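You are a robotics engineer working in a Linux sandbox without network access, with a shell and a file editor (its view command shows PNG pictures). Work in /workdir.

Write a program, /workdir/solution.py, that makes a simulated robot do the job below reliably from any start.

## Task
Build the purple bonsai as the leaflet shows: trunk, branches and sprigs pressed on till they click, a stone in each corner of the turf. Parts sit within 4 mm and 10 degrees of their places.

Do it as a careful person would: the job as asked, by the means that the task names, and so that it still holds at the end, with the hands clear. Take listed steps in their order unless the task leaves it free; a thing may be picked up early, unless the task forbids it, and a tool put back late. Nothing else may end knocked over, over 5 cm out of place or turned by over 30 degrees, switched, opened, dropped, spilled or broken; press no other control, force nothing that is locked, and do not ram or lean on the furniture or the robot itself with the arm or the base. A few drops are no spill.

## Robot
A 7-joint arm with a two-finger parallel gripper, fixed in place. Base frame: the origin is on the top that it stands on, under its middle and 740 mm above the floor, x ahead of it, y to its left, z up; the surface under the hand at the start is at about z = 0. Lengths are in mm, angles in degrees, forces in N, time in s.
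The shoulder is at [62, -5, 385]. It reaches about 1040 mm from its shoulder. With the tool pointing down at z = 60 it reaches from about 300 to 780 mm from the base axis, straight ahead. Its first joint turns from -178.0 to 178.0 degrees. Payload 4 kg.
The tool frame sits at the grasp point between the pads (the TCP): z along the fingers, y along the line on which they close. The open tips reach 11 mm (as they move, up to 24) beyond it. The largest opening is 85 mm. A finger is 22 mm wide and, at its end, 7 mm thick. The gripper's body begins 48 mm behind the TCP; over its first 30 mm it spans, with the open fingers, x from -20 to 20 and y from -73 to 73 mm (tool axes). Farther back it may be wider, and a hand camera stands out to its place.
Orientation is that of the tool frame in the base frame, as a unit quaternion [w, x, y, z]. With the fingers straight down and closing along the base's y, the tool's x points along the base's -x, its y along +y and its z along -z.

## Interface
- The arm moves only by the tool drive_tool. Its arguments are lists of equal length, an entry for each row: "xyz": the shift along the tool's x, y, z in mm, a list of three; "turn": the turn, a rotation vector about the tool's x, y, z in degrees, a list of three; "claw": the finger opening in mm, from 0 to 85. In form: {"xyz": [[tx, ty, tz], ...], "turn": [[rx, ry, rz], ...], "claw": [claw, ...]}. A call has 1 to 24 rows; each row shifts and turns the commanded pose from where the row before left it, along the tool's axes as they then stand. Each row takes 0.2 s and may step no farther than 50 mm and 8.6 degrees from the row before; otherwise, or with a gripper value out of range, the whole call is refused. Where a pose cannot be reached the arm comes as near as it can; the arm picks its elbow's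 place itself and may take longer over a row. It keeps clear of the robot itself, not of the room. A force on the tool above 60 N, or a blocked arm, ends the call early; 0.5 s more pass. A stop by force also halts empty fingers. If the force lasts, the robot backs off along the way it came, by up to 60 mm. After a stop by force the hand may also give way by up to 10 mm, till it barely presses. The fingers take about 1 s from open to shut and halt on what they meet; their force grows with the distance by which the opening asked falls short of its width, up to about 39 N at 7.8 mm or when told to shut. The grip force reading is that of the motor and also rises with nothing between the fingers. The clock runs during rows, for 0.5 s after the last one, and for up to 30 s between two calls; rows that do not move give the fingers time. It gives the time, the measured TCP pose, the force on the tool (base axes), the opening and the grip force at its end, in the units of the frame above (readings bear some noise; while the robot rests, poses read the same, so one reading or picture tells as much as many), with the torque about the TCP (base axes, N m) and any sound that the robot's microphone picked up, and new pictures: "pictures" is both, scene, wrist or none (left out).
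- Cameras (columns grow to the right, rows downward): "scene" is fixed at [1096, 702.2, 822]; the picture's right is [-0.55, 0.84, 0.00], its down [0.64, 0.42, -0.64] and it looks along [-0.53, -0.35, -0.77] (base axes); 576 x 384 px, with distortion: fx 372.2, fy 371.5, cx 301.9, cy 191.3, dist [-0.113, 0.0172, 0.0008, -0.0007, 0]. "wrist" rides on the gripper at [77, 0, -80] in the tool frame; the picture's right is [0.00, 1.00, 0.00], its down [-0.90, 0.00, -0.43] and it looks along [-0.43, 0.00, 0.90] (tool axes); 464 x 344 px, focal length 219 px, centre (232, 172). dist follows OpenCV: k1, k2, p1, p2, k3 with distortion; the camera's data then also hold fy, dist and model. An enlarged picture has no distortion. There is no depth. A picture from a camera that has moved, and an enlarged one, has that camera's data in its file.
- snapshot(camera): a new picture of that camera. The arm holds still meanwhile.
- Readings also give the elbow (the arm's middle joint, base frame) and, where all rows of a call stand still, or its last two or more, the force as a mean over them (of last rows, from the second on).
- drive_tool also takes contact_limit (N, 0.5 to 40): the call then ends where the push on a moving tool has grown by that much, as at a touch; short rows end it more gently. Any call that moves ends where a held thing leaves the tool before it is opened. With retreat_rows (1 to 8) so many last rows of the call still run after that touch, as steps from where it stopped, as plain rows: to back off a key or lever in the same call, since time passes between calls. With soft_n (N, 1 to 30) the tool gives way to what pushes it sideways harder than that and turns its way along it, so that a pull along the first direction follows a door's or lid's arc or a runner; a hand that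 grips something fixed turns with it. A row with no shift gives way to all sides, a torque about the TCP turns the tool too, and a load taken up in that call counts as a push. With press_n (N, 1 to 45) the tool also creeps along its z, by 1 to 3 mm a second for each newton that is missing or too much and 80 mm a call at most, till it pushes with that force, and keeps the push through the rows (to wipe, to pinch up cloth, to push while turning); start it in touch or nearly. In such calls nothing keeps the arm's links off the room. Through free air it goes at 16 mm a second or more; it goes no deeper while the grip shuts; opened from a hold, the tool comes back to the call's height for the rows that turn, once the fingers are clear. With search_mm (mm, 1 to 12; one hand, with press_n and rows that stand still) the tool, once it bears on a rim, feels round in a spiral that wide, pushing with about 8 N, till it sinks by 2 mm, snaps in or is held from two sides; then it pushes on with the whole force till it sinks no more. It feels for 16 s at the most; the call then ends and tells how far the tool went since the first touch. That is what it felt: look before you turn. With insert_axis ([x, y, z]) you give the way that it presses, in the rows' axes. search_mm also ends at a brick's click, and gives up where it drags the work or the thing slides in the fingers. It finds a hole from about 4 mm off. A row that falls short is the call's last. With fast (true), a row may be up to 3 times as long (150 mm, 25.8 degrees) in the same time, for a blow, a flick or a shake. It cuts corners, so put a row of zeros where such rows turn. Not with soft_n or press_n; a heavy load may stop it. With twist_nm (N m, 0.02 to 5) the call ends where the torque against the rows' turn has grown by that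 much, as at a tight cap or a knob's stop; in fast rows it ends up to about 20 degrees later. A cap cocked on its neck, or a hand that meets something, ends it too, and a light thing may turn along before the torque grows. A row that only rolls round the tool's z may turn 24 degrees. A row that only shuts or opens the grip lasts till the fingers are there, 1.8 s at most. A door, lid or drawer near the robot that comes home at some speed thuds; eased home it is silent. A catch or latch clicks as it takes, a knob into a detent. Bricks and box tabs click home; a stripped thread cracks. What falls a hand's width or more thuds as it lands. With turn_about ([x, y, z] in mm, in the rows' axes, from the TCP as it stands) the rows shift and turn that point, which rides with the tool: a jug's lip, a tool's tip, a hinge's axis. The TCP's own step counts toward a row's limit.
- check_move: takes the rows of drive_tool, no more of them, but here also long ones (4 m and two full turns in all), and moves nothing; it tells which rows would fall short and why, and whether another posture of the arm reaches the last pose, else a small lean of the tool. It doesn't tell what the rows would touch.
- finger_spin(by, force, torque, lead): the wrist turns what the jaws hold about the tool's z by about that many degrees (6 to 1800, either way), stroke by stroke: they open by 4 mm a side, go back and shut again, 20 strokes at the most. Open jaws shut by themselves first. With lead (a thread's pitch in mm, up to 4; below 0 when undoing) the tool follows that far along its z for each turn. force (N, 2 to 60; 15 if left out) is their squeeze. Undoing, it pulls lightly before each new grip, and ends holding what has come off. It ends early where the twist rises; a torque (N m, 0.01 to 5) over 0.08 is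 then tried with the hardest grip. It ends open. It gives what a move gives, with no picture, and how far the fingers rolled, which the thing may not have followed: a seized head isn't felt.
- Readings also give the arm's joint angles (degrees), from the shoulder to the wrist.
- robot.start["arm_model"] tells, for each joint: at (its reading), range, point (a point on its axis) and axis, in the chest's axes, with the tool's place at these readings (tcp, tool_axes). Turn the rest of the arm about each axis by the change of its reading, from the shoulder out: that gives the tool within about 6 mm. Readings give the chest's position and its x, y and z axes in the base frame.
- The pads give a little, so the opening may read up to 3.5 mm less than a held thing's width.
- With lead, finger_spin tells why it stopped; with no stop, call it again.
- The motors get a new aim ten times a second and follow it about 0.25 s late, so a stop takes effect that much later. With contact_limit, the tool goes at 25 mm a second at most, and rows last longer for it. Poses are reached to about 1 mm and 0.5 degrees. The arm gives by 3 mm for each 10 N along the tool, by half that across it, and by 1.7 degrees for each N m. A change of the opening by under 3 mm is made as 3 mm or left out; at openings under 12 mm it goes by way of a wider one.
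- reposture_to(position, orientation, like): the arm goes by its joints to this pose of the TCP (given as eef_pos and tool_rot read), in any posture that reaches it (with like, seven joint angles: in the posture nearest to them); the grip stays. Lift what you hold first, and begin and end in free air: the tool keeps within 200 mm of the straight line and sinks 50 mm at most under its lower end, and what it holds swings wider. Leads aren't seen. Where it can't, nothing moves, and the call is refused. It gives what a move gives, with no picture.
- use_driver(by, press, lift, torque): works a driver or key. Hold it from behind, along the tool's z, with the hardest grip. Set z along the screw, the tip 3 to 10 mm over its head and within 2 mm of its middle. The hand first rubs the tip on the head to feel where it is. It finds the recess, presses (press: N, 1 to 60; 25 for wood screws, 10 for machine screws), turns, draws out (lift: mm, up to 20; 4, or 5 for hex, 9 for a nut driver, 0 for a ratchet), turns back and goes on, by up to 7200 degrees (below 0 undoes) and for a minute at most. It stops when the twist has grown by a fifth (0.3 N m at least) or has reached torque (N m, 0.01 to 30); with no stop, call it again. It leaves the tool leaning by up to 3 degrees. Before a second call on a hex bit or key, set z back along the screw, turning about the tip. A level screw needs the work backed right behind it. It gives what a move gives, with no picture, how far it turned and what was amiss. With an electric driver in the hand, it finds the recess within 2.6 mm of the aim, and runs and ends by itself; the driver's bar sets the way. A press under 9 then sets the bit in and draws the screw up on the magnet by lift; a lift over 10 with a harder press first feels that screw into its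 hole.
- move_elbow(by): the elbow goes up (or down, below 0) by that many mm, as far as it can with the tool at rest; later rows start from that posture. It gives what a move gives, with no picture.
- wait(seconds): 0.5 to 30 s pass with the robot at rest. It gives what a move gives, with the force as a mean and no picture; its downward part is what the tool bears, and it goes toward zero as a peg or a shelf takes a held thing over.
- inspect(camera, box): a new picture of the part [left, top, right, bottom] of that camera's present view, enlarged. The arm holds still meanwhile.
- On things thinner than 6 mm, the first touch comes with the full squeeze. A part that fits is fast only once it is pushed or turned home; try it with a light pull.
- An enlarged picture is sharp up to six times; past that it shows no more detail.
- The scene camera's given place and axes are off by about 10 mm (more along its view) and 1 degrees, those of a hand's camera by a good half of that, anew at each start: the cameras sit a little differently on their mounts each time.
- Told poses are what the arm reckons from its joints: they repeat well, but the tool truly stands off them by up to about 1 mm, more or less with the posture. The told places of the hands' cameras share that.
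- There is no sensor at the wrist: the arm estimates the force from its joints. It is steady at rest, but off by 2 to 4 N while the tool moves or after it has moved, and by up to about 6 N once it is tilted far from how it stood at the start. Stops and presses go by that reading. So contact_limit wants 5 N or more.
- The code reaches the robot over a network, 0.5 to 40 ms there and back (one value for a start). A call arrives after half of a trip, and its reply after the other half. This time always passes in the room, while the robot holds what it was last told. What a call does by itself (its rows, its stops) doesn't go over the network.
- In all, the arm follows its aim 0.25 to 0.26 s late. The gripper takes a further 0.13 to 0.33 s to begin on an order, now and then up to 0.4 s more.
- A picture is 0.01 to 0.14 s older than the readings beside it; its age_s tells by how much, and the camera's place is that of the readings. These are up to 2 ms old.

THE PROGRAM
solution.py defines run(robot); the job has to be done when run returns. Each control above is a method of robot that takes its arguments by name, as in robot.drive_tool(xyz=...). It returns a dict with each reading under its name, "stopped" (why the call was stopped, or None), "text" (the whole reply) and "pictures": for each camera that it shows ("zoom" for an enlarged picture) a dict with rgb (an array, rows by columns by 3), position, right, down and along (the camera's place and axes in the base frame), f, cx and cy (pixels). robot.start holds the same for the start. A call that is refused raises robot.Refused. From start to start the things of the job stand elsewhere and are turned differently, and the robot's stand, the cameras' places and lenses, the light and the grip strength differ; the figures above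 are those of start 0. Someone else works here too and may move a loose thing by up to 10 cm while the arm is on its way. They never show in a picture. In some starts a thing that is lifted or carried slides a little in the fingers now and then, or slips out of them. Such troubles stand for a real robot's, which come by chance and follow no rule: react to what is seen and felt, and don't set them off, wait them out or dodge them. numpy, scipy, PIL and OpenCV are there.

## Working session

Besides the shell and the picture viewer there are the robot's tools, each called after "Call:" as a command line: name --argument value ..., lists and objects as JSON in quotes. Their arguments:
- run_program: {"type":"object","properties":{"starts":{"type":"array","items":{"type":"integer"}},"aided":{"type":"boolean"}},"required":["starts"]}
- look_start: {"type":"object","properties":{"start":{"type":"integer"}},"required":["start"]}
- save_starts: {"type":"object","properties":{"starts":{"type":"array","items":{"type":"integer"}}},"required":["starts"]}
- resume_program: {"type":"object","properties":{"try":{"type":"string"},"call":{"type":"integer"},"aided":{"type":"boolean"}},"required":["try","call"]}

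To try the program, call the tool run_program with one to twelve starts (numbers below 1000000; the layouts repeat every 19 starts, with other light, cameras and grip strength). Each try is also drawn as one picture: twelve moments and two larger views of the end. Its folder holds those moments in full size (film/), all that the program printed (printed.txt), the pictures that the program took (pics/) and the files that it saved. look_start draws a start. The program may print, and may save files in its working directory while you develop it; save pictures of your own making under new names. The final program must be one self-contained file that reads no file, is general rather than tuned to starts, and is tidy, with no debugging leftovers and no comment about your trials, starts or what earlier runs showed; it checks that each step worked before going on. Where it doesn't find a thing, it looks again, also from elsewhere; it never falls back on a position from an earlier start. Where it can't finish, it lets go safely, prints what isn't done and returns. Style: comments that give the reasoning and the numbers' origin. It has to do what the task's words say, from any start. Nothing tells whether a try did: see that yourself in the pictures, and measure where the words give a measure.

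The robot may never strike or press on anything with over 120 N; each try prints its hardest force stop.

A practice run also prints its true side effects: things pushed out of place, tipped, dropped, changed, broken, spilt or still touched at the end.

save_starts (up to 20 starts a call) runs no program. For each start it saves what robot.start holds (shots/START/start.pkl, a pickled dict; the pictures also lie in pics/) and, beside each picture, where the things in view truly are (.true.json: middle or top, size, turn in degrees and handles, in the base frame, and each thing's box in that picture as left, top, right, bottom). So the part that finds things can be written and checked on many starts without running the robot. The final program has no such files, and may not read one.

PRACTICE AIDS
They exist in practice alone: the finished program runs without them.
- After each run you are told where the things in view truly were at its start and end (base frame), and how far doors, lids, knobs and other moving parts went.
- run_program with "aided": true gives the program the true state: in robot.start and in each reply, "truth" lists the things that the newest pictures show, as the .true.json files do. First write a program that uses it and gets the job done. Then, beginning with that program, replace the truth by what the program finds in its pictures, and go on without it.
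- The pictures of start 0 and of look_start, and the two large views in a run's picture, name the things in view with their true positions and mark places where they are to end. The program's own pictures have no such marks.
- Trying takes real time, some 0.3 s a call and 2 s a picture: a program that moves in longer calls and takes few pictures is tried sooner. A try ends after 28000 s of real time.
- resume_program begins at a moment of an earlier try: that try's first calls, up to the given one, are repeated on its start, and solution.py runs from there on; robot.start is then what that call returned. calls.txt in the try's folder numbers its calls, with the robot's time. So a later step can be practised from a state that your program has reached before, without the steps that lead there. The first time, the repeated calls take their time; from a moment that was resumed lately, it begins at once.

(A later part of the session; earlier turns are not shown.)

View /workdir/tmp/a.png

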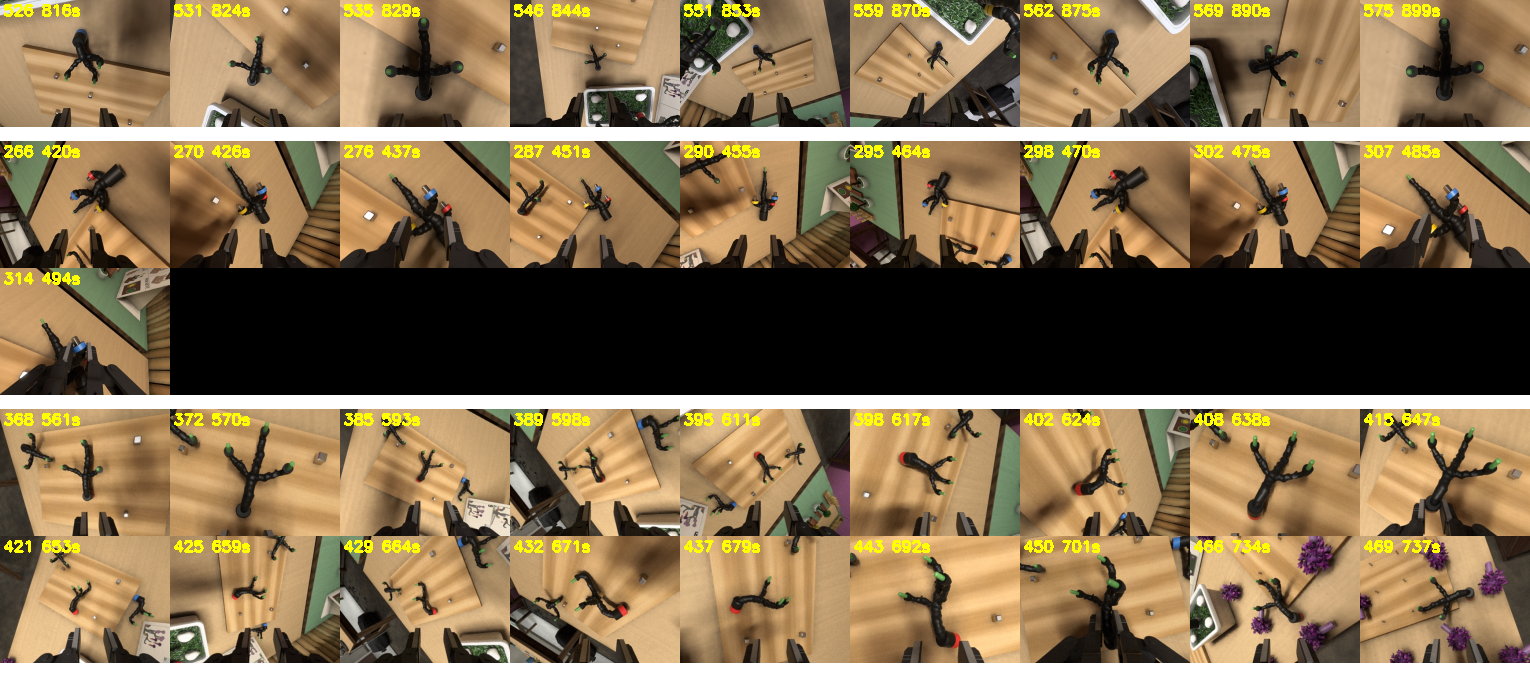

